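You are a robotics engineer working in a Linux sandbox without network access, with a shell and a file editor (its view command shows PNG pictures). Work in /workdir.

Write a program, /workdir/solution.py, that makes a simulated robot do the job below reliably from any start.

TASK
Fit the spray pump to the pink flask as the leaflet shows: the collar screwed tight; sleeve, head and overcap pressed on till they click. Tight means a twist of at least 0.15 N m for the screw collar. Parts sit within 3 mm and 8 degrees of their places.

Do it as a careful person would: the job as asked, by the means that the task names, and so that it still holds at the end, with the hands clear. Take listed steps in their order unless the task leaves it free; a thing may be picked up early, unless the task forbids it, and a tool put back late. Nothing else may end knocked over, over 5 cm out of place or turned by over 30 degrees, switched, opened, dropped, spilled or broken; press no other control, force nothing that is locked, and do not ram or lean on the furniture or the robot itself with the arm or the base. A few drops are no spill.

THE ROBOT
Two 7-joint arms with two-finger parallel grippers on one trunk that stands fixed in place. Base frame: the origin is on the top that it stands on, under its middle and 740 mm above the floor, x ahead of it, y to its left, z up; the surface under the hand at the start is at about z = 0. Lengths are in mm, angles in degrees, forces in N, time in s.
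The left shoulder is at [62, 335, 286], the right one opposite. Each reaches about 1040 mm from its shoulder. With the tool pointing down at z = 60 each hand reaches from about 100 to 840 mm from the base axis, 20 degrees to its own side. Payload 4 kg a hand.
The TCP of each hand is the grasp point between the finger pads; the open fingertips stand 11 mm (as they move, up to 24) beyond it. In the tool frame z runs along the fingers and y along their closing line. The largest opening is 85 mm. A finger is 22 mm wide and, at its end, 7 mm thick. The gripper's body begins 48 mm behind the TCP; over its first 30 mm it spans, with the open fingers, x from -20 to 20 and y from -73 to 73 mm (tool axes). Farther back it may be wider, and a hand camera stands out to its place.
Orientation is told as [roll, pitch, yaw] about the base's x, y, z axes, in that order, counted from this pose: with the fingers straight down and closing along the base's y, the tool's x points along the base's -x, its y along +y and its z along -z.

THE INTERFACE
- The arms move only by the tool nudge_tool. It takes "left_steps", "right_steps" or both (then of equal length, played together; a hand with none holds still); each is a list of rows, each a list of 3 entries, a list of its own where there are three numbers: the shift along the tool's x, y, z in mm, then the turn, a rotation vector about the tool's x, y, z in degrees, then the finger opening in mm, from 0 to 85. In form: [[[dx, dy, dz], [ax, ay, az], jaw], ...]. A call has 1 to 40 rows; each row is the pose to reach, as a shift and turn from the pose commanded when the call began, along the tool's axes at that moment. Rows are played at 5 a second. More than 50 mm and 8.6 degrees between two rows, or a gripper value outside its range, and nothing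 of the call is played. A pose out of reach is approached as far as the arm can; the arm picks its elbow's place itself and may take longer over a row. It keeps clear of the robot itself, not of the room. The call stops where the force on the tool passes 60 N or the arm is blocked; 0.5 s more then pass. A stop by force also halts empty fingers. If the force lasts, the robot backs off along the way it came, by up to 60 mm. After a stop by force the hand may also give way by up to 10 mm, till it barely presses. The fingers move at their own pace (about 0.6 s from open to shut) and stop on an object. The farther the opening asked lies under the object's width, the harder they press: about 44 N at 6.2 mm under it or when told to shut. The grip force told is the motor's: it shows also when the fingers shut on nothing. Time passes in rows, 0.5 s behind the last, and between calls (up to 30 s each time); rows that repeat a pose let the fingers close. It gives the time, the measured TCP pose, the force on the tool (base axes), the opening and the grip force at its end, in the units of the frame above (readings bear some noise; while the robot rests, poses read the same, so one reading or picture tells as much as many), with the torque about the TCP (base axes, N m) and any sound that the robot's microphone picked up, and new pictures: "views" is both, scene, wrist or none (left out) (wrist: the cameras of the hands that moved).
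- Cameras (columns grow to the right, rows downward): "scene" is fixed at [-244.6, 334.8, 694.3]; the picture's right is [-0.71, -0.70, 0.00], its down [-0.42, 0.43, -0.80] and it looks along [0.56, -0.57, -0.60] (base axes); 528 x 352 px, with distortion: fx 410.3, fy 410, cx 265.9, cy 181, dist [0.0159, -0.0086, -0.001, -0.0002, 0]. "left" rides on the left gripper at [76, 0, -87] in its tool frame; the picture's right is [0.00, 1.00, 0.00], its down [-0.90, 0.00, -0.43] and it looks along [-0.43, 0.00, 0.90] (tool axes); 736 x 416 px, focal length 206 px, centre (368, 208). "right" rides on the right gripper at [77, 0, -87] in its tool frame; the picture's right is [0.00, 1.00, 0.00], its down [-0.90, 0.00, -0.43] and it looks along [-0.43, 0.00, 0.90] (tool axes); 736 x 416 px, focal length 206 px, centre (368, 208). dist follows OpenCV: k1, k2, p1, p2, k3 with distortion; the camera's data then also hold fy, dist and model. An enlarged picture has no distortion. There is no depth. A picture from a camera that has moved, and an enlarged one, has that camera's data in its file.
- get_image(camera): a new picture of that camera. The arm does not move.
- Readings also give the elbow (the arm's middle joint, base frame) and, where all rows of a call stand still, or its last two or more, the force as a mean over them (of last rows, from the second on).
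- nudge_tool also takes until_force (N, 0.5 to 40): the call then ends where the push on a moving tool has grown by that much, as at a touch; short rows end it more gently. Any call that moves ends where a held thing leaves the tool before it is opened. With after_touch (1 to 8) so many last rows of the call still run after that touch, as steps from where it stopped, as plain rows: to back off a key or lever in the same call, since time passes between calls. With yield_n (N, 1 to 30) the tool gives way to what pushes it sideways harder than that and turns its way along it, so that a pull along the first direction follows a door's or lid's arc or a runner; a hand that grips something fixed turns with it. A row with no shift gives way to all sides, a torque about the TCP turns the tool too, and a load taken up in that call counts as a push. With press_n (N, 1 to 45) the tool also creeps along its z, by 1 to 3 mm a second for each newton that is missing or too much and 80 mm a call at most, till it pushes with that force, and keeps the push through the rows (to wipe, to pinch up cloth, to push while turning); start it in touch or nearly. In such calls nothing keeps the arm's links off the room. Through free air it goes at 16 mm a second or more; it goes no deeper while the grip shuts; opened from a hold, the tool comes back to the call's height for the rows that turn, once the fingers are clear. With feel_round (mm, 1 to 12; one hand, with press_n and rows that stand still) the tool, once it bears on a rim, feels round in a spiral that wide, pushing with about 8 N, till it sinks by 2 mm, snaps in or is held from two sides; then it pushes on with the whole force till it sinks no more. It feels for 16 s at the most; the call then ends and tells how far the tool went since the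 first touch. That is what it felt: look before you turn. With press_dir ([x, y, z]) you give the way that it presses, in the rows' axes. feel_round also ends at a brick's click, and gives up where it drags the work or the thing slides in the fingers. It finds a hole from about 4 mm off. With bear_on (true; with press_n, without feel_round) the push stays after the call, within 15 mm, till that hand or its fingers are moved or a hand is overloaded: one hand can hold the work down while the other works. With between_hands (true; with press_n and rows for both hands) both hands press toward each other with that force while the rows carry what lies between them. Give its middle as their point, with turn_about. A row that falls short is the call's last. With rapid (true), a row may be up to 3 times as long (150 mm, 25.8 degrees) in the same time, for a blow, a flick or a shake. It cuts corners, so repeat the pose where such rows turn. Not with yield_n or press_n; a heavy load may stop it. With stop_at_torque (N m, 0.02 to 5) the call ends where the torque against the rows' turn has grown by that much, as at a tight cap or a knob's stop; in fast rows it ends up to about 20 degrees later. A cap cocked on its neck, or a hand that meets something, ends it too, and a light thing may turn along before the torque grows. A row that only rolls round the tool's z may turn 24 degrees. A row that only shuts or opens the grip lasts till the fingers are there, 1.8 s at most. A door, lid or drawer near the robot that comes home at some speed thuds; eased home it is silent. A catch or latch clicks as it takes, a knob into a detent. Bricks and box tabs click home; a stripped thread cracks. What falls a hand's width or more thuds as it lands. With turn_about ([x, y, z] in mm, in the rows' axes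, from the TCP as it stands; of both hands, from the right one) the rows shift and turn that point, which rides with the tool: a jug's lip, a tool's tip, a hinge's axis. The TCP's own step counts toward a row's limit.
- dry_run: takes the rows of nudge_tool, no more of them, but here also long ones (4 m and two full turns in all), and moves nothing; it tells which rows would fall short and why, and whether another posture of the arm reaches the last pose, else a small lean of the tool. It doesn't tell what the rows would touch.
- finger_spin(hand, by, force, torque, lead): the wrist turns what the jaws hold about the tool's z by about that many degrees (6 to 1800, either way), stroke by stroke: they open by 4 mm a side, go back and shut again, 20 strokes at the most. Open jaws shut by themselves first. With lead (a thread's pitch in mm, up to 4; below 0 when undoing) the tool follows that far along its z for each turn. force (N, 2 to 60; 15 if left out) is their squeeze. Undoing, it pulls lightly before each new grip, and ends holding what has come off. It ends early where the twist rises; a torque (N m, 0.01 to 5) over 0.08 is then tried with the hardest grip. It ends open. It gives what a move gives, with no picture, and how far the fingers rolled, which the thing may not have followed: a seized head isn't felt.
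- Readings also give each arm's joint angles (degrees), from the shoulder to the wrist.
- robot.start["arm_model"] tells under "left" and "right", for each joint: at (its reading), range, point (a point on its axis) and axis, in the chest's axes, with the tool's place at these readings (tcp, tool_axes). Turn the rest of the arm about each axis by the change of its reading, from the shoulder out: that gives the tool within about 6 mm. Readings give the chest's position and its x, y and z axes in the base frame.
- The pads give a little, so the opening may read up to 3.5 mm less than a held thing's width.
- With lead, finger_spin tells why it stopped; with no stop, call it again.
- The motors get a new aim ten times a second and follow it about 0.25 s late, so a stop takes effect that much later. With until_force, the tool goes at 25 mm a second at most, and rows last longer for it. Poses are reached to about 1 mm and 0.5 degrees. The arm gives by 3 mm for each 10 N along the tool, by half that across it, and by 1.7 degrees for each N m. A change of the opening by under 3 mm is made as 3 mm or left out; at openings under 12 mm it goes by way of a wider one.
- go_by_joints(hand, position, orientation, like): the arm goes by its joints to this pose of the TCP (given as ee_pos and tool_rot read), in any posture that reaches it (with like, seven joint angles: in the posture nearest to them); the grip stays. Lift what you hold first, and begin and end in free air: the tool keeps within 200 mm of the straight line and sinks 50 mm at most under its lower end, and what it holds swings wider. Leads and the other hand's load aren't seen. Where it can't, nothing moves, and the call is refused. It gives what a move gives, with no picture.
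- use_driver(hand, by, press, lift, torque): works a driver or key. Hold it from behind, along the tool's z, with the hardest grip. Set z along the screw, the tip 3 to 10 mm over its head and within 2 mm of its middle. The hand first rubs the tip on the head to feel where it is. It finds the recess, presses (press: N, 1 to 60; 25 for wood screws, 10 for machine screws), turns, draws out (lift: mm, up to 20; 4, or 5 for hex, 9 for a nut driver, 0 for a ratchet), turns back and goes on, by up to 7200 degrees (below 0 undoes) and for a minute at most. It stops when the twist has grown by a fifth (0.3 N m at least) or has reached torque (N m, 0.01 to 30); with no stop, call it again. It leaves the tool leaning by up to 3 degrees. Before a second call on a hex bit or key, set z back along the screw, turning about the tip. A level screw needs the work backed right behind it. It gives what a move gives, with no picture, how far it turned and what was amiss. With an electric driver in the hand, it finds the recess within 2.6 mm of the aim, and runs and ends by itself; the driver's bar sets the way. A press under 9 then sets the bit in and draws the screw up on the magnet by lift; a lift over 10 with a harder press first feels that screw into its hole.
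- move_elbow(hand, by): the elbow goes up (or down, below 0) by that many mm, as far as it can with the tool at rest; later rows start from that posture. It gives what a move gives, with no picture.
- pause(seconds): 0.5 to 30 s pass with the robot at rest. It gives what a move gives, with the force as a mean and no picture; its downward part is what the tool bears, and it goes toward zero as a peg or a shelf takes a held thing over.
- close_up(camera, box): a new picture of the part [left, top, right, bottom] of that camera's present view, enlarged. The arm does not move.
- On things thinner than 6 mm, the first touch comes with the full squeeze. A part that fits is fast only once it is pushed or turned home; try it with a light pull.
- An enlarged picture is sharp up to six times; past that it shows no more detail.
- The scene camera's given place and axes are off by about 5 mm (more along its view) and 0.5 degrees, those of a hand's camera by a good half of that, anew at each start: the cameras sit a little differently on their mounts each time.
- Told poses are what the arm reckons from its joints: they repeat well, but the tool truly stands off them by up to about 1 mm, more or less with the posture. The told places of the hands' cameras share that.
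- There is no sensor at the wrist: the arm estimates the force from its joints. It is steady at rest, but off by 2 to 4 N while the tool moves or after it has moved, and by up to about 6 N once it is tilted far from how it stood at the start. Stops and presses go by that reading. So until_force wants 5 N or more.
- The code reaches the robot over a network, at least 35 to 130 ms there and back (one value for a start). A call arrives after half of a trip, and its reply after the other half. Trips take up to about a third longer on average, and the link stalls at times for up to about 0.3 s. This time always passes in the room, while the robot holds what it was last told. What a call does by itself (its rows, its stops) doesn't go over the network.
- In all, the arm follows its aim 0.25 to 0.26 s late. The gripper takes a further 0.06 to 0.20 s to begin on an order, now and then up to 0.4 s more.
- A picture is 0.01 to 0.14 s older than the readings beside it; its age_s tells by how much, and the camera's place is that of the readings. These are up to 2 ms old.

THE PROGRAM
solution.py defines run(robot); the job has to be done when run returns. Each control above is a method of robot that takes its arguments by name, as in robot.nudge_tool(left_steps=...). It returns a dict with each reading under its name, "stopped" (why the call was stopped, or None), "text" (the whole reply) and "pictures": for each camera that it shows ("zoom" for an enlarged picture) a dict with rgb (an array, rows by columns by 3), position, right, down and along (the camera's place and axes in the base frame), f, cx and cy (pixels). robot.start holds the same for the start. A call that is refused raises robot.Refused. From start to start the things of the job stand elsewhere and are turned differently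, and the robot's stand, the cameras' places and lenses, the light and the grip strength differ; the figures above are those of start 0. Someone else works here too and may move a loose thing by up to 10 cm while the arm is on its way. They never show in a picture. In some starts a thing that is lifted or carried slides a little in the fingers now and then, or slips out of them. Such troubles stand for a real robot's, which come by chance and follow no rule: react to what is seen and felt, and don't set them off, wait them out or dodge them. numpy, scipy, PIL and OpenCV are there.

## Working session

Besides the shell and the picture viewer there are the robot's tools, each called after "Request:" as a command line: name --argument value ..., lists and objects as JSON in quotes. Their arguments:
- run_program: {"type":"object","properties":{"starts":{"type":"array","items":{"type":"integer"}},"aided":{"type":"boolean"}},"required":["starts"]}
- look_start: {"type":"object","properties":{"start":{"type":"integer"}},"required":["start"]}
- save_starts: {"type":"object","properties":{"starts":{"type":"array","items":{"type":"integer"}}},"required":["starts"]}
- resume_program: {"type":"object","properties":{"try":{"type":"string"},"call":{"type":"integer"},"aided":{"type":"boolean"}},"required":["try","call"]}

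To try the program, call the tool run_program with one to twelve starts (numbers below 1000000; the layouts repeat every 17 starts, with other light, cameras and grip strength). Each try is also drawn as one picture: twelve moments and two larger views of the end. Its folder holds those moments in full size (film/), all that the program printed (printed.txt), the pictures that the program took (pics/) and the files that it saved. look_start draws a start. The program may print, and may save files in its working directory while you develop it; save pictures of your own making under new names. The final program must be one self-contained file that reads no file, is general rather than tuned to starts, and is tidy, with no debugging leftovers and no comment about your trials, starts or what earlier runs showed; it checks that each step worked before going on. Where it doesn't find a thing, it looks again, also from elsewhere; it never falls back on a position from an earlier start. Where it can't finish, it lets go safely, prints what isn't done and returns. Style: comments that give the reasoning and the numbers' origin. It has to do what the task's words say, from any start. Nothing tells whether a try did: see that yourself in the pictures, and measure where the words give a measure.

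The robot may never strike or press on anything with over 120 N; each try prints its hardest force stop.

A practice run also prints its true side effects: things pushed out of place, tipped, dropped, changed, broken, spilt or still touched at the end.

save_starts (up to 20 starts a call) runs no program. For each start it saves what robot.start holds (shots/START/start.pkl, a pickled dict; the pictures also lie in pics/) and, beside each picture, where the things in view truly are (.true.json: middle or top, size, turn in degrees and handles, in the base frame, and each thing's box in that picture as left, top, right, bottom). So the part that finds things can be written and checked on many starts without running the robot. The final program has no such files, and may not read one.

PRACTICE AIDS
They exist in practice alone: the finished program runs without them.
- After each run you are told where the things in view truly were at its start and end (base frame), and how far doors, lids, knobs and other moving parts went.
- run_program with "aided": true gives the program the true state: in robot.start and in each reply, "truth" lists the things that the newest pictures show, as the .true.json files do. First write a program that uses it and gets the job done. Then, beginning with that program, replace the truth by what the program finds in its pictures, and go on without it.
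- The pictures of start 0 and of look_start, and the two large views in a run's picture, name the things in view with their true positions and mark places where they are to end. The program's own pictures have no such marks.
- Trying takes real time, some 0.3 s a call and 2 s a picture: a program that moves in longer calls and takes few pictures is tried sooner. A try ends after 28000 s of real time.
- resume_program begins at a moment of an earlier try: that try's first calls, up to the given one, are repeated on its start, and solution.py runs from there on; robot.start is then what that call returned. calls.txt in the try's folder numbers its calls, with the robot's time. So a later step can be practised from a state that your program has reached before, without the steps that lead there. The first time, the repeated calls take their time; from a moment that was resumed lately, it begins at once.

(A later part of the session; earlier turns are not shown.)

```bash
cd /workdir && wc -l src/*.py && cat src/70_job.py
```

```text
    21 src/00_head.py
   274 src/10_solids.py
    98 src/20_things.py
   247 src/30_sight.py
   167 src/35_finding.py
   193 src/37_parts.py
   335 src/40_arm.py
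    67 src/45_holds.py
   136 src/50_bench.py
   159 src/55_scout.py
   337 src/60_handling.py
   393 src/70_job.py
  2427 total


# ---------------------------------------------------------------------------
# The job
# ---------------------------------------------------------------------------

# What each part has to be centred on.
MATES = {SEAL: NECK, BODY: SEAL, SPRING: BODY, PISTON: BODY, COLLAR: PISTON,
         SLEEVE: COLLAR, HEAD: PISTON, OVERCAP: SLEEVE}
# The opening at which the fingertips bear on a part's top, and pass what stands out of it.
PRESSING = {SEAL: 12, BODY: 8, PISTON: 0, SLEEVE: 18.5, HEAD: 0, OVERCAP: 10}
CLICKING = (SLEEVE, HEAD, OVERCAP)
# These rub from the first millimetre on; so hard (N) they are pushed while still held.
RUBBING = {SEAL: 22, PISTON: 22, HEAD: 32}
# By how many degrees these may go in aslant, as their play allows. For a hand that
# has picked one up lying, and so has to stand level, that lifts the wrist over the holders.
SLANTS = {SPRING: 8, PISTON: 4, HEAD: 4}
# These can jam askew, by more degrees than their play allows; the pads then set them upright.
JAMMING = {PISTON: 8, COLLAR: 4}
# Well over the 0.15 N m that count as tight; the thread's pitch in mm.
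TORQUE, PITCH = 0.25, 2.5


class Fitter(Handler):
    def __init__(self, robot):
        super().__init__(robot)
        # Whether the fingertips have felt the present part sit fast.
        self.felt = False

    def seated(self):
        return self.felt or any(arm.clicked for arm in self.arms)

    def begin_listening(self):
        self.felt = self.arms[0].clicked = self.arms[1].clicked = False

    def stack(self, last=None):
        """The pieces on the neck that may show from outside."""
        keys = sorted((key for key in self.fitted() if key is not SPRING), key=lambda key: key is last)
        return [self.things[key][0] for key in keys]

    def upright(self, part, height):
        return Piece(part.shape, self.rim + height * UP)

    def goals(self, part):
        upright = self.upright(part, part.let_go)
        slanted = [(Piece(part.shape, upright.foot, heading(bearing, 90 - SLANTS[part])), spin)
                   for bearing in range(0, 360, 10) for spin in (0, 180) if part in SLANTS]
        return [(upright, spin) for spin in range(0, 360, 10)] + slanted

    def align(self, arm, part, axis):
        """Both cameras look at the held part over its mate. Gives the pose in which
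        it is let go, with its axis along the given one."""
        piece, stack, observer = arm.held.moved(*arm.pose), self.stack(MATES[part]), self.other(arm)
        if part is SPRING:
            piece.shape = WIRE
        own, mate = piece.rings(8), stack[-1].rings(8)
        points = np.concatenate([own, mate])
        points = points[points[:, 2] > stack[-1].most[2] - 10]
        views = self.looks(observer, 2, points, 8, elevations=(30, 45, 60), without=self.fitted())
        self.rest(observer)
        views.insert(0, self.view(arm, points, 8, self.fitted()))
        # The flask has a millimetre of play in its stand, which is in the offset.
        piece, (share, under), offset = fit_in_hand(views, piece, arm.pose.axes, stack)
        # The piston's stem is too thin, and leans too freely, to be missed by this.
        if under < CHANCE and MATES[part] is not PISTON:
            raise Trouble(f"what the {part.name} goes onto is not in its place")
        if share < (0.22 if part is SPRING else 0.3):
            raise Trouble(f"the {part.name} does not sit in the fingers as it should")
        arm.held = piece.seen_from(*arm.pose)
        axes = swing(piece.axis, axis) @ arm.pose.axes
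        # If it goes in aslant, it is centred halfway along its first 7 mm.
        return Pose(self.rim + offset + (part.let_go + 3.5) * UP - axes @ arm.held.at(3.5), axes)

    def slipped(self, arm):
        """Whether the held part has shifted in the hand's own picture, where the pads
        let it go only up or down."""
        piece = arm.held.moved(*arm.pose)
        view = self.view(arm, piece.rings(8), 8)
        shifts = grid(0.3, 6, 0, step=0.15) @ view.axes.T
        total, far = scores([view], piece, shifts, piece.shape.detail), np.linalg.norm(shifts, axis=1) > 1
        # The fingers' own edges can add up to 6 to a wrong place's score.
        return total[far].max() > total[~far].max() + 7

    def sink(self, arm, pose):
        """Comes straight down to a pose; False if something is in the way."""
        arm.settle(pose.raised_to(arm.pose.origin[2]))
        if not arm.feel(pose, 8):
            return False
        arm.settle(pose)
        return True

    def insert(self, arm, part, pose, axis):
        """Lowers the held part to the pose, or as far as the fingers allow; False if it doesn't go in."""
        hands, depth = Hands(arm.opening, self.opening), part.entry - part.let_go
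        if part is BODY:
            # From a tube's length away the aim may be a millimetre off. That does for the
            # tube; the barrel has 0.3 mm of play, and is aimed anew once it is near.
            if not self.sink(arm, pose.shifted((depth + 8) * UP)):
                return False
            pose, rough = self.align(arm, part, axis), pose
            if max(pose.gap_to(rough)) > 5:
                return False
        centred = pose.shifted(self.upright(part, part.let_go).foot - arm.held.moved(*pose).foot)
        # The flat seal stays upright as soon as it is in at all; the others need some depth for that.
        for short in np.arange(0, depth - (0.4 if part is SEAL else 2.4), 0.25):
            if hands.room(centred.shifted(short * UP), self.solids()) > 0.5:
                break
        else:
            raise Trouble(f"the {part.name} sits too deep in the fingers")
        end = pose.shifted(short * UP)
        if not self.sink(arm, pose.shifted((depth + 1.5) * UP)):
            return False
        self.check_hold(arm, part)
        if self.slipped(arm):
            return False
        self.begin_listening()
        if part in RUBBING:
            # From here on it sticks: to lift it for another try would lift the flask.
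            arm.push(end, lambda force: force > RUBBING[part] or self.seated())
            return True
        free = arm.force
        arm.feel(end, 12)
        left = arm.pose.origin[2] - pose.origin[2]
        arm.ease(free)
        self.check_hold(arm, part)
        # Once it is well in, it finds the rest of the way better out of the fingers.
        return left < max(min(depth - 2, short + 2.5), depth - min(depth / 2, 6))

    def put_on(self, arm, part):
        # It hovers high enough not to touch if it has slid down in the fingers.
        rise = max(piece.most[2] for piece in self.stack()) + 15 - RIM - part.let_go
        axis = None
        for _ in range(7):
            if axis is None:
                axis = self.carry(arm, self.goals(part), rise).axes @ arm.held.axis
            self.check_hold(arm, part)
            before = arm.held
            pose = self.align(arm, part, axis)
            hover = pose.shifted(rise * UP)
            distance, turned = arm.pose.gap_to(hover)
            if np.linalg.norm(arm.held.foot - before.foot) > 3:
                # It has slid. The hand only rises till a second look has borne that out.
                arm.follow(line(arm.pose, arm.pose.raised_to(hover.origin[2]).shifted(4 * UP), 4))
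            elif distance > 25 or turned > 12:
                # It has shifted so far in the fingers that another posture may suit better.
                axis = None
            elif distance < 4 and turned < 3 and self.insert(arm, part, pose, axis):
                self.things[part] = [arm.held.moved(*arm.pose)]
                self.let_go(arm)
                return
            else:
                arm.follow(line(arm.pose, hover, 4))
        raise Trouble(f"the {part.name} does not go on")

    def free_arm(self):
        """The arm that is out already, or else the nearer one."""
        return next((arm for arm in self.arms if arm.pose.gap_to(arm.home)[0] > 10), None) or self.nearer(self.rim)

    def inspect(self, part):
        """The part as it stands on the neck, or None if it doesn't."""
        points = self.upright(part, part.seat + 3).rings(8)
        views = self.looks(self.free_arm(), 2, points[points[:, 2] > RIM - 15], 12, elevations=(40, 55, 30),
                           without=[part] + self.fitted())
        views = [view.behind(self.stack()) for view in views]
        # How much of it shows depends on its height, so the fit starts from several.
        pieces = [settled(views, self.upright(part, height), (2, 2))
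                  for height in np.arange(part.seat, part.entry, 3)]
        if max(support(views, piece)[0] for piece in pieces) < 0.5:
            tips = [np.append(0 * UP, tip * heading(bearing)[:2]) for tip in (11, 22) for bearing in range(0, 360, 45)]
            pieces += [settled(views, nudged(self.upright(part, height), tip), (6, 6))
                       for height in (part.let_go, part.entry - 2) for tip in tips]
        piece = max(pieces, key=lambda piece: support(views, piece)[1])
        # A part that sticks askew can be set straight; a loose one is taken off again.
        if (support(views, piece)[0] < 0.35 or colour_share(part, views, piece) < 0.25
                or piece.tilt > (30 if part in (*RUBBING, *JAMMING) else 10)):
            return None
        self.things[part] = [piece]
        return piece

    def reach_down(self, part, piece, opening, height, aside=0, twist=0, goals=()):
        """Brings a hand straight down till its fingertips are at a height of a piece on the
        neck, or of one of the goals, with room for its wrist to twist by so much. Gives the arm."""
        held, options = Piece(part.shape, [0, aside, fingertip(opening) + height], -UP), []
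        upright = Piece(part.shape, piece.centre - part.shape.middle * UP)
        goals = goals or [(upright, spin) for spin in range(0, 360, 20)]
        rise = part.shape.high - height + 30
        for arm in self.arms:
            for cost, pose in self.placings(arm, held, opening, goals, [part] + self.fitted(), rise):
                halfway = arm.posture(Pose(pose.origin, turn(UP, twist / 2) @ pose.axes))
                options.append((cost + abs(halfway[2]) / 40 + (arm is not self.free_arm()), arm, pose))
        for _, arm, pose in sorted(options, key=lambda option: option[0])[:12]:
            self.rest(self.other(arm))
            if self.travel(arm, pose.shifted(rise * UP), then=[pose]):
                break
        else:
            raise Trouble(f"no hand gets over the {part.name}")
        # Open fingers leave the camera a view of it.
        arm.set_jaw(max(opening, 2 * part.shape.radius + 10))
        pose = pose.shifted((self.sharpen(arm, part, piece).centre - piece.centre) * [1, 1, 0])
        arm.set_jaw(opening)
        self.opening = opening
        above = pose.shifted((max(part.shape.high - height, 0) + 3) * UP)
        arm.follow(line(arm.pose, above, 10))
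        arm.settle(above)
        if not arm.feel(pose, 8):
            raise Trouble(f"the fingers met something over the {part.name}")
        arm.settle(pose)
        return arm

    def press(self, part, piece):
        """Pushes a part home with the fingertips, and no harder than that takes."""
        # The piston's thin stem goes under one finger, not into the crack between both.
        over = piece.most[2] - piece.centre[2] + part.shape.middle + 3
        arm = self.reach_down(part, piece, PRESSING[part], over, aside=3.5 * (part is PISTON))
        home = RIM + part.seat + part.shape.high + fingertip(PRESSING[part])

        def enough(force):
            return force > 10 and (self.seated() if part in CLICKING else arm.pose.origin[2] < home + 0.5)

        # The head first works the pump through its stroke of 4 mm.
        force = arm.push(arm.pose.shifted((home - 5 - arm.pose.origin[2]) * UP), enough)
        # What has borne the most that a push fit may take needs no click to tell.
        self.felt |= force > (FIRM - 3 if part in CLICKING else 10)
        arm.back_off(STAND_BACK)

    def straighten(self, part, piece):
        """Sets a part upright by shutting the fingers on it, along the way that it leans."""
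        # The fingertips go nearly as low as they may to put it on.
        height = part.free + 2
        width, sway = 2 * part.shape.radius_at(height), part.shape.high * np.sin(np.radians(piece.tilt))
        # It tips about the middle of its first 7 mm, which are in its seat.
        upright = Piece(part.shape, piece.at(3.5) - 3.5 * UP)
        goals = [(upright, azimuth(piece.axis) + spin) for spin in (-15, 0, 15, 165, 180, 195)]
        arm = self.reach_down(part, piece, width + 2 * sway + 8, height, goals=goals)
        arm.set_jaw(max(width - 4, 0))
        self.let_go(arm)

    def screw(self, piece):
        """Screws the collar down; True once it is tight."""
        width = 2 * COLLAR.shape.radius
        arm = self.reach_down(COLLAR, piece, width + 10, 6)
        self.grip(arm, COLLAR, width)
        # One turn more than its height asks for lets it find the thread's start; a call takes five.
        degrees = min(360 * (max(piece.foot[2] - RIM - COLLAR.seat, 0) / PITCH + 1), 1800)
        reply = arm.read(self.robot.finger_spin(hand=arm.side, by=degrees, force=20, torque=TORQUE, lead=PITCH))
        arm.jaw = arm.opening
        self.let_go(arm)
        return "torque asked for" in reply["text"]

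    def label_side(self):
        """The bearing of the flask's label: the broad side that shows more white.
        Pink would not tell, since at a slant the glass mirrors the table."""
        white = {}
        for sign in (1, -1):
            points = self.on_table(grid(12, 0, 12, step=4) + [0, 19 * sign, 67])
            side = self.places[FLASK][2] + 90 * sign
            view = self.look(self.free_arm(), points, 20, elevations=(45, 30), side=side)
            # Three quarters of the label are white, so a side that can't be seen counts half of that.
            white[side] = sampled(view, coloured(view, "white"), points)[0].mean() if view else 0.37
        return max(white, key=white.get)

    def nozzle(self, piece, front):
        """The nozzle's bearing, from a look that has it near the head's middle."""
        sides = [front + by for by in (0, 120, -120, 180, 60, -60)]
        while sides:
            side = sides.pop(0)
            view = self.look(self.free_arm(), piece.rings(8), 8, 160, (30, 45), without=[HEAD], side=side)
            dark, bearing = nozzle_in(view, piece) if view else (0, 0)
            if dark > 0.25:
                if abs(wrap(bearing - azimuth(view.eye - piece.foot))) < 45 or abs(wrap(bearing - side)) < 20:
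                    return bearing
                sides.insert(0, bearing)
        raise Trouble("the head's nozzle does not show")

    def aim(self, piece):
        """Turns the head on its stem till the nozzle faces the label's side, as on the
        leaflet. Gives the head as it then stands."""
        front, width = self.label_side(), 2 * HEAD.shape.radius
        for _ in range(4):
            twist = wrap(front - self.nozzle(piece, front))
            if abs(twist) < 2.5:
                return piece
            arm = self.reach_down(HEAD, piece, width + 10, 4, twist=twist)
            self.grip(arm, HEAD, width)
            arm.follow([Pose(arm.pose.origin, turn(UP, by) @ arm.pose.axes)
                        for by in np.linspace(0, twist, int(abs(twist) / 6) + 2)])
            self.let_go(arm)
            piece = self.inspect(HEAD)
            if piece is None:
                return None
        raise Trouble("the head does not turn")

    def spring_is_in(self):
        """Seen from straight above, the pump body's black floor fills its bore,
        unless the spring's ring takes up half of that."""
        body = self.things[BODY][0]
        view, = self.looks(self.free_arm(), 1, body.at(body.shape.high) + grid(4, 4, 0, step=4), 10,
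                           distance=170, elevations=(90,), without=self.fitted())
        top = search([view], body, grid(3, 3, 0, step=0.15))[0].at(body.shape.high)
        bore = grid(2.8, 2.8, 0, step=0.2)
        inside, flange = (sampled(view, view.rgb.mean(2), top + points)[0]
                          for points in (bore[np.linalg.norm(bore, axis=1) < 2.8], grid(6, 6, 0, step=6)))
        return (inside < 0.3 * np.median(flange)).mean() < 0.78

    def is_home(self, part, piece):
        """Inside the 3 mm and 8 degrees allowed. The cameras may be a millimetre or two degrees
        off, which needs no margin where the part has been heard or felt to go home."""
        return (piece is not None and (part not in CLICKING or self.seated()) and piece.tilt < 6 + 2 * self.seated()
                and abs(piece.centre[2] - self.upright(part, part.seat).centre[2]) < 1.8 + self.seated())

    def fasten(self, part):
        """Brings a part home that has been put on. True if it is, None if it isn't on at all."""
        if part is SPRING:
            return self.spring_is_in() or None
        piece = self.inspect(part)
        for _ in range(2):
            if piece and piece.tilt > JAMMING.get(part, 90):
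                self.straighten(part, piece)
                piece = self.inspect(part)
        if piece is None:
            return None
        if part is COLLAR:
            # Askew it would cross the thread, and over the rim it stands on the piston's stem.
            if piece.tilt > 8 or piece.foot[2] > RIM + 0.5:
                return None
            return self.screw(piece) and self.is_home(part, self.inspect(part))
        # The seal is pressed in any case, since half a millimetre doesn't show on it.
        if part is SEAL or not self.is_home(part, piece):
            self.press(part, piece)
            piece = self.inspect(part)
        if part is HEAD and self.is_home(part, piece):
            piece = self.aim(piece)
        return self.is_home(part, piece)

    def recover(self, trouble):
        print(f"Trying again, as {trouble}.")
        self.withdraw()

    def prepare(self):
        for _ in range(3):
            try:
                return self.explore()
            except (Trouble, self.robot.Refused) as trouble:
                self.recover(trouble)
        raise Missing("the work place can't be made out")

    def lost_over_neck(self):
        """Whether a part may have fallen onto the neck. A hand goes on by up to 60 mm before it stops."""
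        return any(arm.held and not arm.gripping() and np.linalg.norm((arm.pose.origin - self.rim)[:2]) < 100
                   for arm in self.arms)

    def mend_piston(self):
        """A collar that has gone on amiss may have dragged the piston askew by its stem."""
        collar = self.locate(COLLAR)
        if np.linalg.norm(collar.centre - self.rim) < 45 and not self.shift(COLLAR, collar):
            raise Trouble("there is no way to take the collar off")
        self.loose = list(PARTS[PARTS.index(PISTON):])
        self.begin_listening()
        self.install(PISTON, on=True)

    def install(self, part, on=False):
        self.failed, self.dead_ends = [], set()
        for attempt in range(12):
            try:
                if not on:
                    if part is COLLAR and attempt:
                        self.mend_piston()
                    self.put_on(self.fetch(part, self.goals(part)), part)
                    on = True
                home = self.fasten(part)
                if home:
                    self.things[part] = [self.upright(part, part.seat)]
                    self.loose.remove(part)
                    return
                if home is None:
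                    on, self.spots[part] = False, [self.upright(part, part.entry).centre]
            except (Trouble, self.robot.Refused) as trouble:
                if self.part is part and self.lost_over_neck():
                    on = True
                    self.begin_listening()
                self.recover(trouble)
        raise Trouble(f"the {part.name} does not go home")


def run(robot):
    fitter = Fitter(robot)
    try:
        fitter.prepare()
        for part in PARTS:
            fitter.install(part)
    except (Trouble, Missing, robot.Refused) as trouble:
        print(f"Stopped, as {trouble}. Not fitted: {', '.join(part.name for part in fitter.loose)}.")
    fitter.withdraw()
```

```bash
cd /workdir && cat src/20_things.py && cat src/37_parts.py && cat dev/rp.py && cat dev/xcock.py && ls -d tries/04* 2>/dev/null; ls
```

```text
# ---------------------------------------------------------------------------
# The things of the job, as measured in enlarged pictures
# ---------------------------------------------------------------------------

class Part:
    """A part of the pump. Heights on the part count from its foot.

    entry:   its foot's height over the flask's rim where the close fit begins
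    let_go:  that height where it is let go
    seat:    that height when it is home
    bands:   from and to which height the pads can take it, the best first
    free:    how much of its foot the fingers must leave free, to put it on
    """

    def __init__(self, name, colour, profile, entry, let_go, seat, bands, free):
        self.name, self.colour, self.shape = name, colour, Shape(profile)
        self.entry, self.let_go, self.seat, self.bands, self.free = entry, let_go, seat, bands, free


SEAL = Part("seal", "red",
            [(6.6, 0, 1), (7.3, 0.8, 0), (7.3, 8, 0), (11, 8, 0.3), (11, 10, 0.4),
             (6.3, 10, 0.3), (5.3, 9, 0.7), (5.3, 0, 1)],
            entry=0, let_go=-3.5, seat=-8, bands=[(8, 10), (0.8, 8)], free=4.5)
BODY = Part("pump body", "white",
            [(0, 0, 0), (1.1, 0, 0), (1.8, 2, 0), (1.8, 60, 0), (2.8, 60, 0), (5, 65, 0), (5, 90, 0),
             (10.6, 90, 0.5), (10.6, 92, 0.5), (4.8, 92, 0.7), (3.7, 90.6, 0.6), (3.7, 66, 0), (0, 66, 0)],
            entry=-58, let_go=-84, seat=-88, bands=[(90, 92), (65, 90)], free=66)
SPRING = Part("spring", "grey", [(0, 0, 0), (3.1, 0, 0), (3.1, 18, 0), (0, 18, 0)],
              entry=4, let_go=-3.5, seat=-22, bands=[(0, 18)], free=9)
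PISTON = Part("piston", "blue",
              [(0, 0, 0), (2.6, 0, 0), (3.45, 1, 0), (3.45, 6, 0.3), (2, 8, 0), (2, 27, 0),
               (1.2, 28, 0.2), (0, 28, 0)],
              entry=4, let_go=-3.6, seat=-4, bands=[(8, 27), (1, 6)], free=12)
COLLAR = Part("collar", "black",
              [(12, 0, 0.5), (13.65, 0, 0.5), (13.65, 20, 0.5), (7, 20, 0.4), (7, 25, 0.7),
               (2.65, 25, 0.8), (2.65, 17, 0.5), (12, 17, 0)],
              entry=7, let_go=-6, seat=-13, bands=[(0, 20)], free=4)
SLEEVE = Part("sleeve", "gold",
              [(14.2, 0, 0.7), (15.85, 0, 0.7), (15.85, 21.7, 0.2), (15.1, 22.5, 0.6),
               (7.85, 22.5, 0.9), (7.85, 20.5, 0.7), (14.2, 20.5, 0)],
              entry=7, let_go=-11, seat=-13, bands=[(0, 21.7)], free=5)
HEAD = Part("head", "white",
            [(3.3, 0, 1), (6.5, 0, 0.5), (6.5, 13, 0.5), (5.5, 14, 0.5), (0, 14, 0),
             (0, 8, 0), (2.3, 8, 0), (2.3, 1, 0)],
            entry=24, let_go=15, seat=16.7, bands=[(0, 13)], free=2)
OVERCAP = Part("overcap", "crimson",
               [(16.5, 0, 0.7), (18.6, 0, 0.7), (18.6, 39.5, 0.5), (17.1, 41, 0.5), (0, 41, 0),
                (0, 39, 0), (16.5, 39, 0)],
               entry=10, let_go=-2, seat=-4, bands=[(0, 39.5)], free=5)
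# Against the table the spring is found as a solid; against the fingers only its wire tells it.
WIRE = Coil(3.05, 18, 2.17, 0.65)
PARTS = (SEAL, BODY, SPRING, PISTON, COLLAR, SLEEVE, HEAD, OVERCAP)

# The flask's neck, with the rim at height 0, and the rim's height over the table.
NECK = Shape([(7.5, -15, 0), (11.2, -15, 0), (11.2, -0.6, 0), (10.6, 0, 0.4), (8.1, 0, 0.3), (7.5, -0.6, 1)])
RIM = 108.0


class Fixture:
    """A larger thing, as boxes that stand on the table with their length along x.

    faces:   the boxes that it is known by, with their colours
    rest:    further boxes that the hands have to keep off
    floors:  how high the floors of its sockets lie
    """

    def __init__(self, name, faces, rest=(), floors=()):
        self.name, self.faces, self.floors = name, faces, floors
        self.boxes = [box for box, _ in faces] + list(rest)

    def stood(self, x, y, yaw):
        return [box.moved(np.array([x, y, 0.0]), turn(UP, yaw)) for box in self.boxes]


# The flask in its stand, which is bolted down by a tab at each end.
FLASK = Fixture("flask", [(Box((-25, -18, 36), (25, 18, 93)), "pink"), (Box((-45, -36, 0), (45, 36, 36)), "wood")],
                [Box((-67, -11, 0), (67, 11, 3)), Box((-61, -5, 0), (61, 5, 6))])
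PUMP_HOLDER = Fixture("pump holder", [(Box((-92, -28, 0), (92, 28, 20)), "wood"),
                                      (Box((-92, -28, 20), (-46, 28, 82)), "wood")], floors=(8, 16))
CLOSURE_HOLDER = Fixture("closure holder", [(Box((-100, -28, 0), (100, 28, 12)), "wood")],
                         [Box((-87, -14.5, 12), (87, 14.5, 17))])
HOLDERS = (PUMP_HOLDER, CLOSURE_HOLDER)
# An A3 board that leans back, toward +y, with bare table before it. It is placed by colour
# alone, so the hands keep off a board 6 mm wider, as well as off its foot and its prop.
LEAN = (0, -96, 0), turn((1, 0, 0), 62)
LEAFLET = Fixture("leaflet", [(Box((-210, 0, -2), (210, 299, 0), *LEAN), "print"),
                              (Box((-210, -140, -1), (210, -100, 0)), "table")],
                  [Box((-216, 0, -8), (216, 310, 0), *LEAN), Box((-216, -93, 0), (216, 105, 5)),
                   Box((-216, 0, 0), (216, 105, 170))])
TABLE = Box((-2000, -2000, -100), (2000, 2000, 0))
# The flask stands amid a table of 1500 x 850, and a wall may stand at its far edge or its ends.
WALLS = Fixture("walls", [], [Box((-900, 420, 0), (900, 520, 1500)), Box((-845, -430, 0), (-745, 520, 1500)),
                              Box((745, -430, 0), (845, 520, 1500))])
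# The robot's post, its plate, and the feet of the arms.
TRUNK = [Box((-35, -35, 0), (35, 35, 1200)), Box((-70, -70, 0), (70, 70, 25)),
         Box((10, 280, 0), (110, 380, 200)), Box((10, -380, 0), (110, -280, 200))]


def blobs(view, part, wood):
    """Where the part's colour shows, as pairs of a misfit in size and a point.
    Whatever lies on the view's solids is left out, and wood may bear the part."""
    height, width = view.rgb.shape[:2]
    if "covered" not in view.cache:
        pixels = np.stack(np.meshgrid(np.arange(2, width, 4), np.arange(2, height, 4)), -1)
        covered = view.hidden(view.on_level(pixels.reshape(-1, 2), 1)).reshape(pixels.shape[:2])
        covered = cv2.dilate(covered.astype(np.uint8), np.ones((3, 3), np.uint8))
        view.cache["covered"] = cv2.resize(covered, (width, height), interpolation=cv2.INTER_NEAREST) > 0
    mask = (coloured(view, part.colour) & ~view.cache["covered"]).astype(np.uint8)
    # Close the gaps between the spring's turns, then wipe out the fringes of edges.
    brush = disc(view, view.on_level((width / 2, height / 2), 0), 2.5)
    mask = cv2.morphologyEx(cv2.morphologyEx(mask, cv2.MORPH_CLOSE, brush), cv2.MORPH_OPEN, brush)
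    _, labels, stats, middles = cv2.connectedComponentsWithStats(mask)
    ground = coloured(view, "table") | coloured(view, "wood")
    shape, found = part.shape, []
    for label, (area, pixel) in enumerate(zip(stats[1:, cv2.CC_STAT_AREA], middles[1:]), 1):
        above = min(shape.radius, shape.middle)
        sight = view.on_level(pixel, np.arange(100, above, -1.0)[:, None])
        borne = [box.distance(sight - above * UP) < 0 for box in wood]
        point = sight[np.argmax(np.any(borne + [np.arange(len(sight)) == len(sight) - 1], axis=0))]
        size = area / view.scale(point) ** 2 * (view.ray(pixel) @ view.axes[:, 2])
        misfit = abs(np.log(size / np.sqrt(shape.area * np.pi * shape.radius ** 2)))
        # A part has table or wood all round it. Shade and glare, which have no colour
        # either, lie against something else.
        near = cv2.dilate((labels == label).astype(np.uint8), brush)
        rim = cv2.dilate(near, brush, iterations=2) > near
        misfit += (4 if part.colour in PALE else 1) * (1 - ground[rim].sum() / (rim.sum() + 1))
        if misfit < 3:
            found.append((misfit, point))
    return found


def sightings(views, parts, wood, within):
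    """For each part, the places within a box where it may be, the likeliest first."""
    seen = {part: [(misfit, point) for view in views for misfit, point in blobs(view, part, wood)
                   if within.distance(point) < 0] for part in parts}
    places = {}
    # The plainest parts choose first, and the others are unlikely to lie in the same place.
    for part in sorted(parts, key=lambda part: (PALE.get(part.colour, 0),
                                                min((misfit for misfit, _ in seen[part]), default=0))):
        found = [(misfit + 2 * any(np.linalg.norm((point - spots[0])[:2]) < other.shape.radius + 8
                                   for other, spots in places.items() if spots), point)
                 for misfit, point in seen[part]]
        places[part] = []
        for _, point in sorted(found, key=lambda entry: entry[0]):
            if all(np.linalg.norm(point - known) > 20 for known in places[part]):
                places[part].append(point)
    return places


def for_fitting(part, view, point):
    """The view to fit a part in. For the spring, its thin wire is made into a solid."""
    if part is not SPRING:
        return view
    image = cv2.GaussianBlur(np.sqrt(view.rgb.astype(np.float32) + 4), (0, 0), 1.0)
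    brush = disc(view, point, 2.6)
    thin = cv2.morphologyEx(image, cv2.MORPH_CLOSE, brush) - cv2.morphologyEx(image, cv2.MORPH_OPEN, brush)
    return view.repainted((14 * np.tanh(np.linalg.norm(thin, axis=2, keepdims=True) / 4)) ** 2 * np.ones(3))


def settled(views, piece, tips):
    """A piece that is about right, fitted to the views. tips tells by how many degrees
    it may be off: turned about the vertical, and tipped."""
    reach = max(piece.size / 2 * np.radians(max(tips)), 0.5)
    for reaches in ((reach, 0.7 * reach), (0.7, 0.5, 0.4, 0.3)):
        piece, _ = search(views, piece, grid(2, 2, 2, step=0.3))
        piece = nudged(piece, refine(lambda x: [(view, nudged(piece, x)) for view in views],
                                     [2, 2, 2, *tips], reaches=reaches))
    return piece


Answer = namedtuple("Answer", "score support piece")


def recognise(part, views, point, levels):
    """How the part lies near a point, with its lowest spot on one of the levels: the
    best answer, and then the one that has it turned end for end."""
    shape = part.shape
    views = [for_fitting(part, view, point) for view in views]
    coarse = float(np.clip(Piece(shape, point).size / 45, 0.35, 0.9))

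    def answer(piece, tips):
        piece = settled(views, piece, tips)
        share, score = support(views, piece)
        # A part that stands or lies flat is likelier than one that leans, and the
        # spring's vague outline is little proof of a lean.
        return Answer(score + (0.3 if part is SPRING else 0.12) * abs(score) * (tips[1] < 1), share, piece), tips

    def answers(axes, tips):
        tried = []
        for axis in axes:
            piece = Piece(shape, point - shape.middle * axis, axis)
            for drop in np.array(levels) - piece.rings(24)[:, 2].min():
                tried.append(search(views, piece.shifted(drop * UP), grid(18, 18, 0, step=coarse), coarse))
        return [answer(piece, tips) for piece, _ in sorted(tried, key=lambda entry: -entry[1])[:4]]

    found = answers([UP, -UP], (0.02, 0.02))
    if max(entry.support for entry, _ in found) < 0.6:
        found += answers([heading(bearing) for bearing in range(0, 360, 8)], (5, 0.02))
        found += answers([heading(bearing, elevation) for elevation in range(-83, 84, 11)
                          for bearing in np.arange(0, 360, 11 / np.cos(np.radians(elevation)))], (6, 6))
    best, tips = max(found, key=lambda entry: entry[0].score)
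    flipped, _ = answer(best.piece.flipped(), tips)
    return sorted([best, flipped], key=lambda entry: -entry.score)


def colour_share(part, views, piece):
    """How much of what shows of a piece has the part's colour, or glares."""
    shape, shares = piece.shape, []
    middles = Shape(np.column_stack([(shape.start + shape.end) / 2 + 0.2 * shape.normal, shape.weight]))
    points = Piece(middles, piece.foot, piece.axis).rings(24)
    for view in views:
        mask = coloured(view, part.colour) | (view.rgb.min(2) > 225)
        values, inside = sampled(view, mask, points)
        shares += list(values[inside & ~view.behind([piece]).hidden(points)])
    return np.mean(shares) if shares else 0.0


def slid(views, held, axes):
    """Roughly where a held piece has got to. Between flat pads it can only slide along
    them and tip about their closing line, which is the last of the axes."""
    views, detail = [view.veiled(held.centre) for view in views], held.shape.detail
    # An outline holds good for 2.5 mm each way, so it is drawn anew every 5 mm.
    slides = grid(2.5, 2.5, 1.1, step=max(detail, 0.2)) @ axes.T

    def best(start, *moves):
        tried = []
        for move in itertools.product(*moves):
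            piece = nudged(start, np.array(move), axes)
            total = scores(views[:1], piece, slides, detail) + scores(views[1:], piece, slides, detail, slack=0.5)
            # Most often it sits as it was taken; any other place needs the better proof.
            total -= 0.3 * np.linalg.norm(piece.centre + slides - held.centre, axis=1)
            tipped = angle(piece.axis, held.axis)
            tried.append((total.max() - 0.15 * tipped - 3 * (tipped > 1.5), piece.shifted(slides[np.argmax(total)])))
        return max(tried, key=lambda entry: entry[0])[1]

    rough = best(held, range(-15, 16, 5), range(-10, 11, 5), [0], (0, 5, -5, 12, -12, 21, -21, 32, -32), [0])
    # The pump body, held by its thin flange, also hangs up to 3 degrees askew the other way.
    return best(rough, [0], [0], [0], np.arange(-6, 7, 1.5), range(-3, 4))


def fit_in_hand(views, held, tool, stack):
    """Fits a held part and the pieces under it to the same pictures, so that the
    cameras' errors drop out of the way from the one to the other.

    The first view is the holding hand's own, tool has that hand's axes, and the
    stack ends with the piece that the part goes onto. Gives the held piece, the
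    supports of both, and by how much that last piece stands off its place.
    """
    def showing(view, piece, pieces):
        return view.behind(other for other in pieces if other is not piece)

    offsets = []
    for view in views:
        shifts = grid(4, 4, 0, step=0.25) @ view.axes.T
        total = sum(scores([showing(view, piece, stack + [held])], piece, shifts) for piece in stack)
        offsets.append(shifts[np.argmax(total - 1.5 * (shifts ** 2).sum(1))])
    views = [view.but(eye=view.eye + offsets[0] - offset) for view, offset in zip(views, offsets)]

    axes = tool[:, [2, 0, 1]]
    held = slid(views, held, axes)

    def scene(x):
        piece = nudged(held, x, axes)
        under = [other.shifted(offsets[0] + x[5:8] + [*x[8:10], 0] * np.array(other is stack[-1]))
                 for other in stack]
        pairs = []
        for view, shift in zip(views, x[10:].reshape(-1, 3)):
            view = view.but(eye=view.eye + shift)
            pairs += [(showing(view, each, [piece] + under), each) for each in [piece] + under]
        return pairs

    spread = [2, 2, 0.5, 1.5, 0.5] + [1, 1, 0.7] + [0.2, 0.2] + [0.2] * 3 + [1] * 3 * (len(views) - 1)
    x = refine(scene, spread, reaches=np.minimum([1.2, 0.9, 0.6, 0.4, 0.3, 0.3], 3.5 * held.shape.detail))
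    own, mate = (scene(x)[first::len(stack) + 1] for first in (0, len(stack)))
    shares = [support([view for view, _ in pairs], pairs[0][1])[0] for pairs in (own, mate)]
    return own[0][1], shares, offsets[0] + x[5:8] + [*x[8:10], 0]


def nozzle_in(view, piece):
    """How dark the darkest spot at the nozzle's height is on the side of the head
    that faces the camera, from 0 to 1, and its bearing."""
    piece, _ = search([view], piece, grid(3, 3, 0, step=0.1) @ view.axes.T, coarse=0.15)
    bearings = azimuth(view.eye - piece.foot) + np.arange(-75, 76)
    ring = HEAD.shape.radius * np.array([heading(bearing) for bearing in bearings])
    spot, plain = (np.mean([sampled(view, view.rgb.mean(2), piece.at(h) + ring)[0] for h in heights], axis=0)
                   for heights in ((9.3, 10, 10.7), (6, 7)))
    # The nozzle is 2.6 mm wide, which makes 23 degrees.
    dark = np.convolve(np.clip(1 - spot / (plain + 1), 0, 1), np.hanning(33) / 16, "same")
    return dark.max(), bearings[np.argmax(dark)]
from lib import *
from PIL import Image
def pics(run):
    d=rundir(run); fs=sorted(glob.glob(d+'/pics/*zoom.png'),key=lambda f:int(f.split('/')[-1].split('_')[0]))
    calls=[(int(l.split()[0]),float(l.split()[1])) for l in open(d+'/calls.txt') if 'close_up' in l]
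    out={}; last=None
    for (c,t),f in zip(calls,fs):
        j=json.load(open(f[:-3]+'json')); j['rgb']=np.array(Image.open(f).convert('RGB')); v=View.of(j); tt=table_tint(v.rgb); last=v.table=tt if tt is not None else last; v.t=t; out[c]=v
    return out
def calib(P,rim):
    V=list(P.values())[4:]; near=[v for v in V if v.t<110 and np.linalg.norm(v.on_level((368,208),RIM)[:2]-rim[:2])<40 and v.focal>450]
    k=int(np.argmax(np.diff([v.t for v in near])))+1
    return [calibrate(near[:k],rim),calibrate(near[k:],rim)],(k,len(near))

# ---- DEV: resumes 044_start100 with the collar on the neck
for n in ('straighten', 'mend_piston', 'fasten'): setattr(Fitter, n, traced(getattr(Fitter, n), n, True))
def run(robot):
    robot = Spy(robot); st = dict(robot.pause(seconds=0.5)); st['pictures'] = {s: robot.get_image(camera=s)['pictures'][s] for s in ('left', 'right')}
    robot.start = st; f = Fitter(robot); log(*[(n, t['centre'], t['tilt']) for n, t in TRUTH.items() if 'collar' in n or 'piston' in n])
    for a, e in zip(f.arms, ([2.09, -2.52, -8.23, 0.03, -0.12, -0.03], [-0.3, -1, -1.88, -0.5, -0.09, 0.04])):
        a.camera_error = np.array(e); a.table = next(b.table for b in f.arms if b.table is not None) if a.table is None else a.table
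    f.rim = np.array([350.29, 100.57, RIM]); f.things[NECK] = [Piece(NECK, f.rim)]
    for fx, p in ((FLASK, [350.3, 100.6, -90]), (WALLS, [350, 100, -90]), (LEAFLET, [591, 78, -93]), (PUMP_HOLDER, [319, 300, -70]), (CLOSURE_HOLDER, [340, -120, -90])): f.stand(fx, np.array(p, float))
    f.surveys = 1; f.loose = list(PARTS[4:])
    for p in PARTS[:4]: f.things[p] = [f.upright(p, p.seat)]
    f.things[COLLAR] = [f.upright(COLLAR, -4)]; f.spots = {COLLAR: [f.rim + 10 * UP], PISTON: [f.rim + 10 * UP]}
    for p, c in ((SLEEVE, [425, -33, 11]), (HEAD, [354, -264, 7]), (OVERCAP, [267, -255, 21])):
        f.spots[p] = [np.array(c, float)]; f.things[p] = [Piece(p.shape, [c[0], c[1], 0])]
    try: f.install(COLLAR, on=True)
    except (Trouble, Missing) as t: log('STOP', t)
    f.withdraw()
__pycache__
dev
layouts.txt
pics
runs
shots
solution.py
src
start0
```

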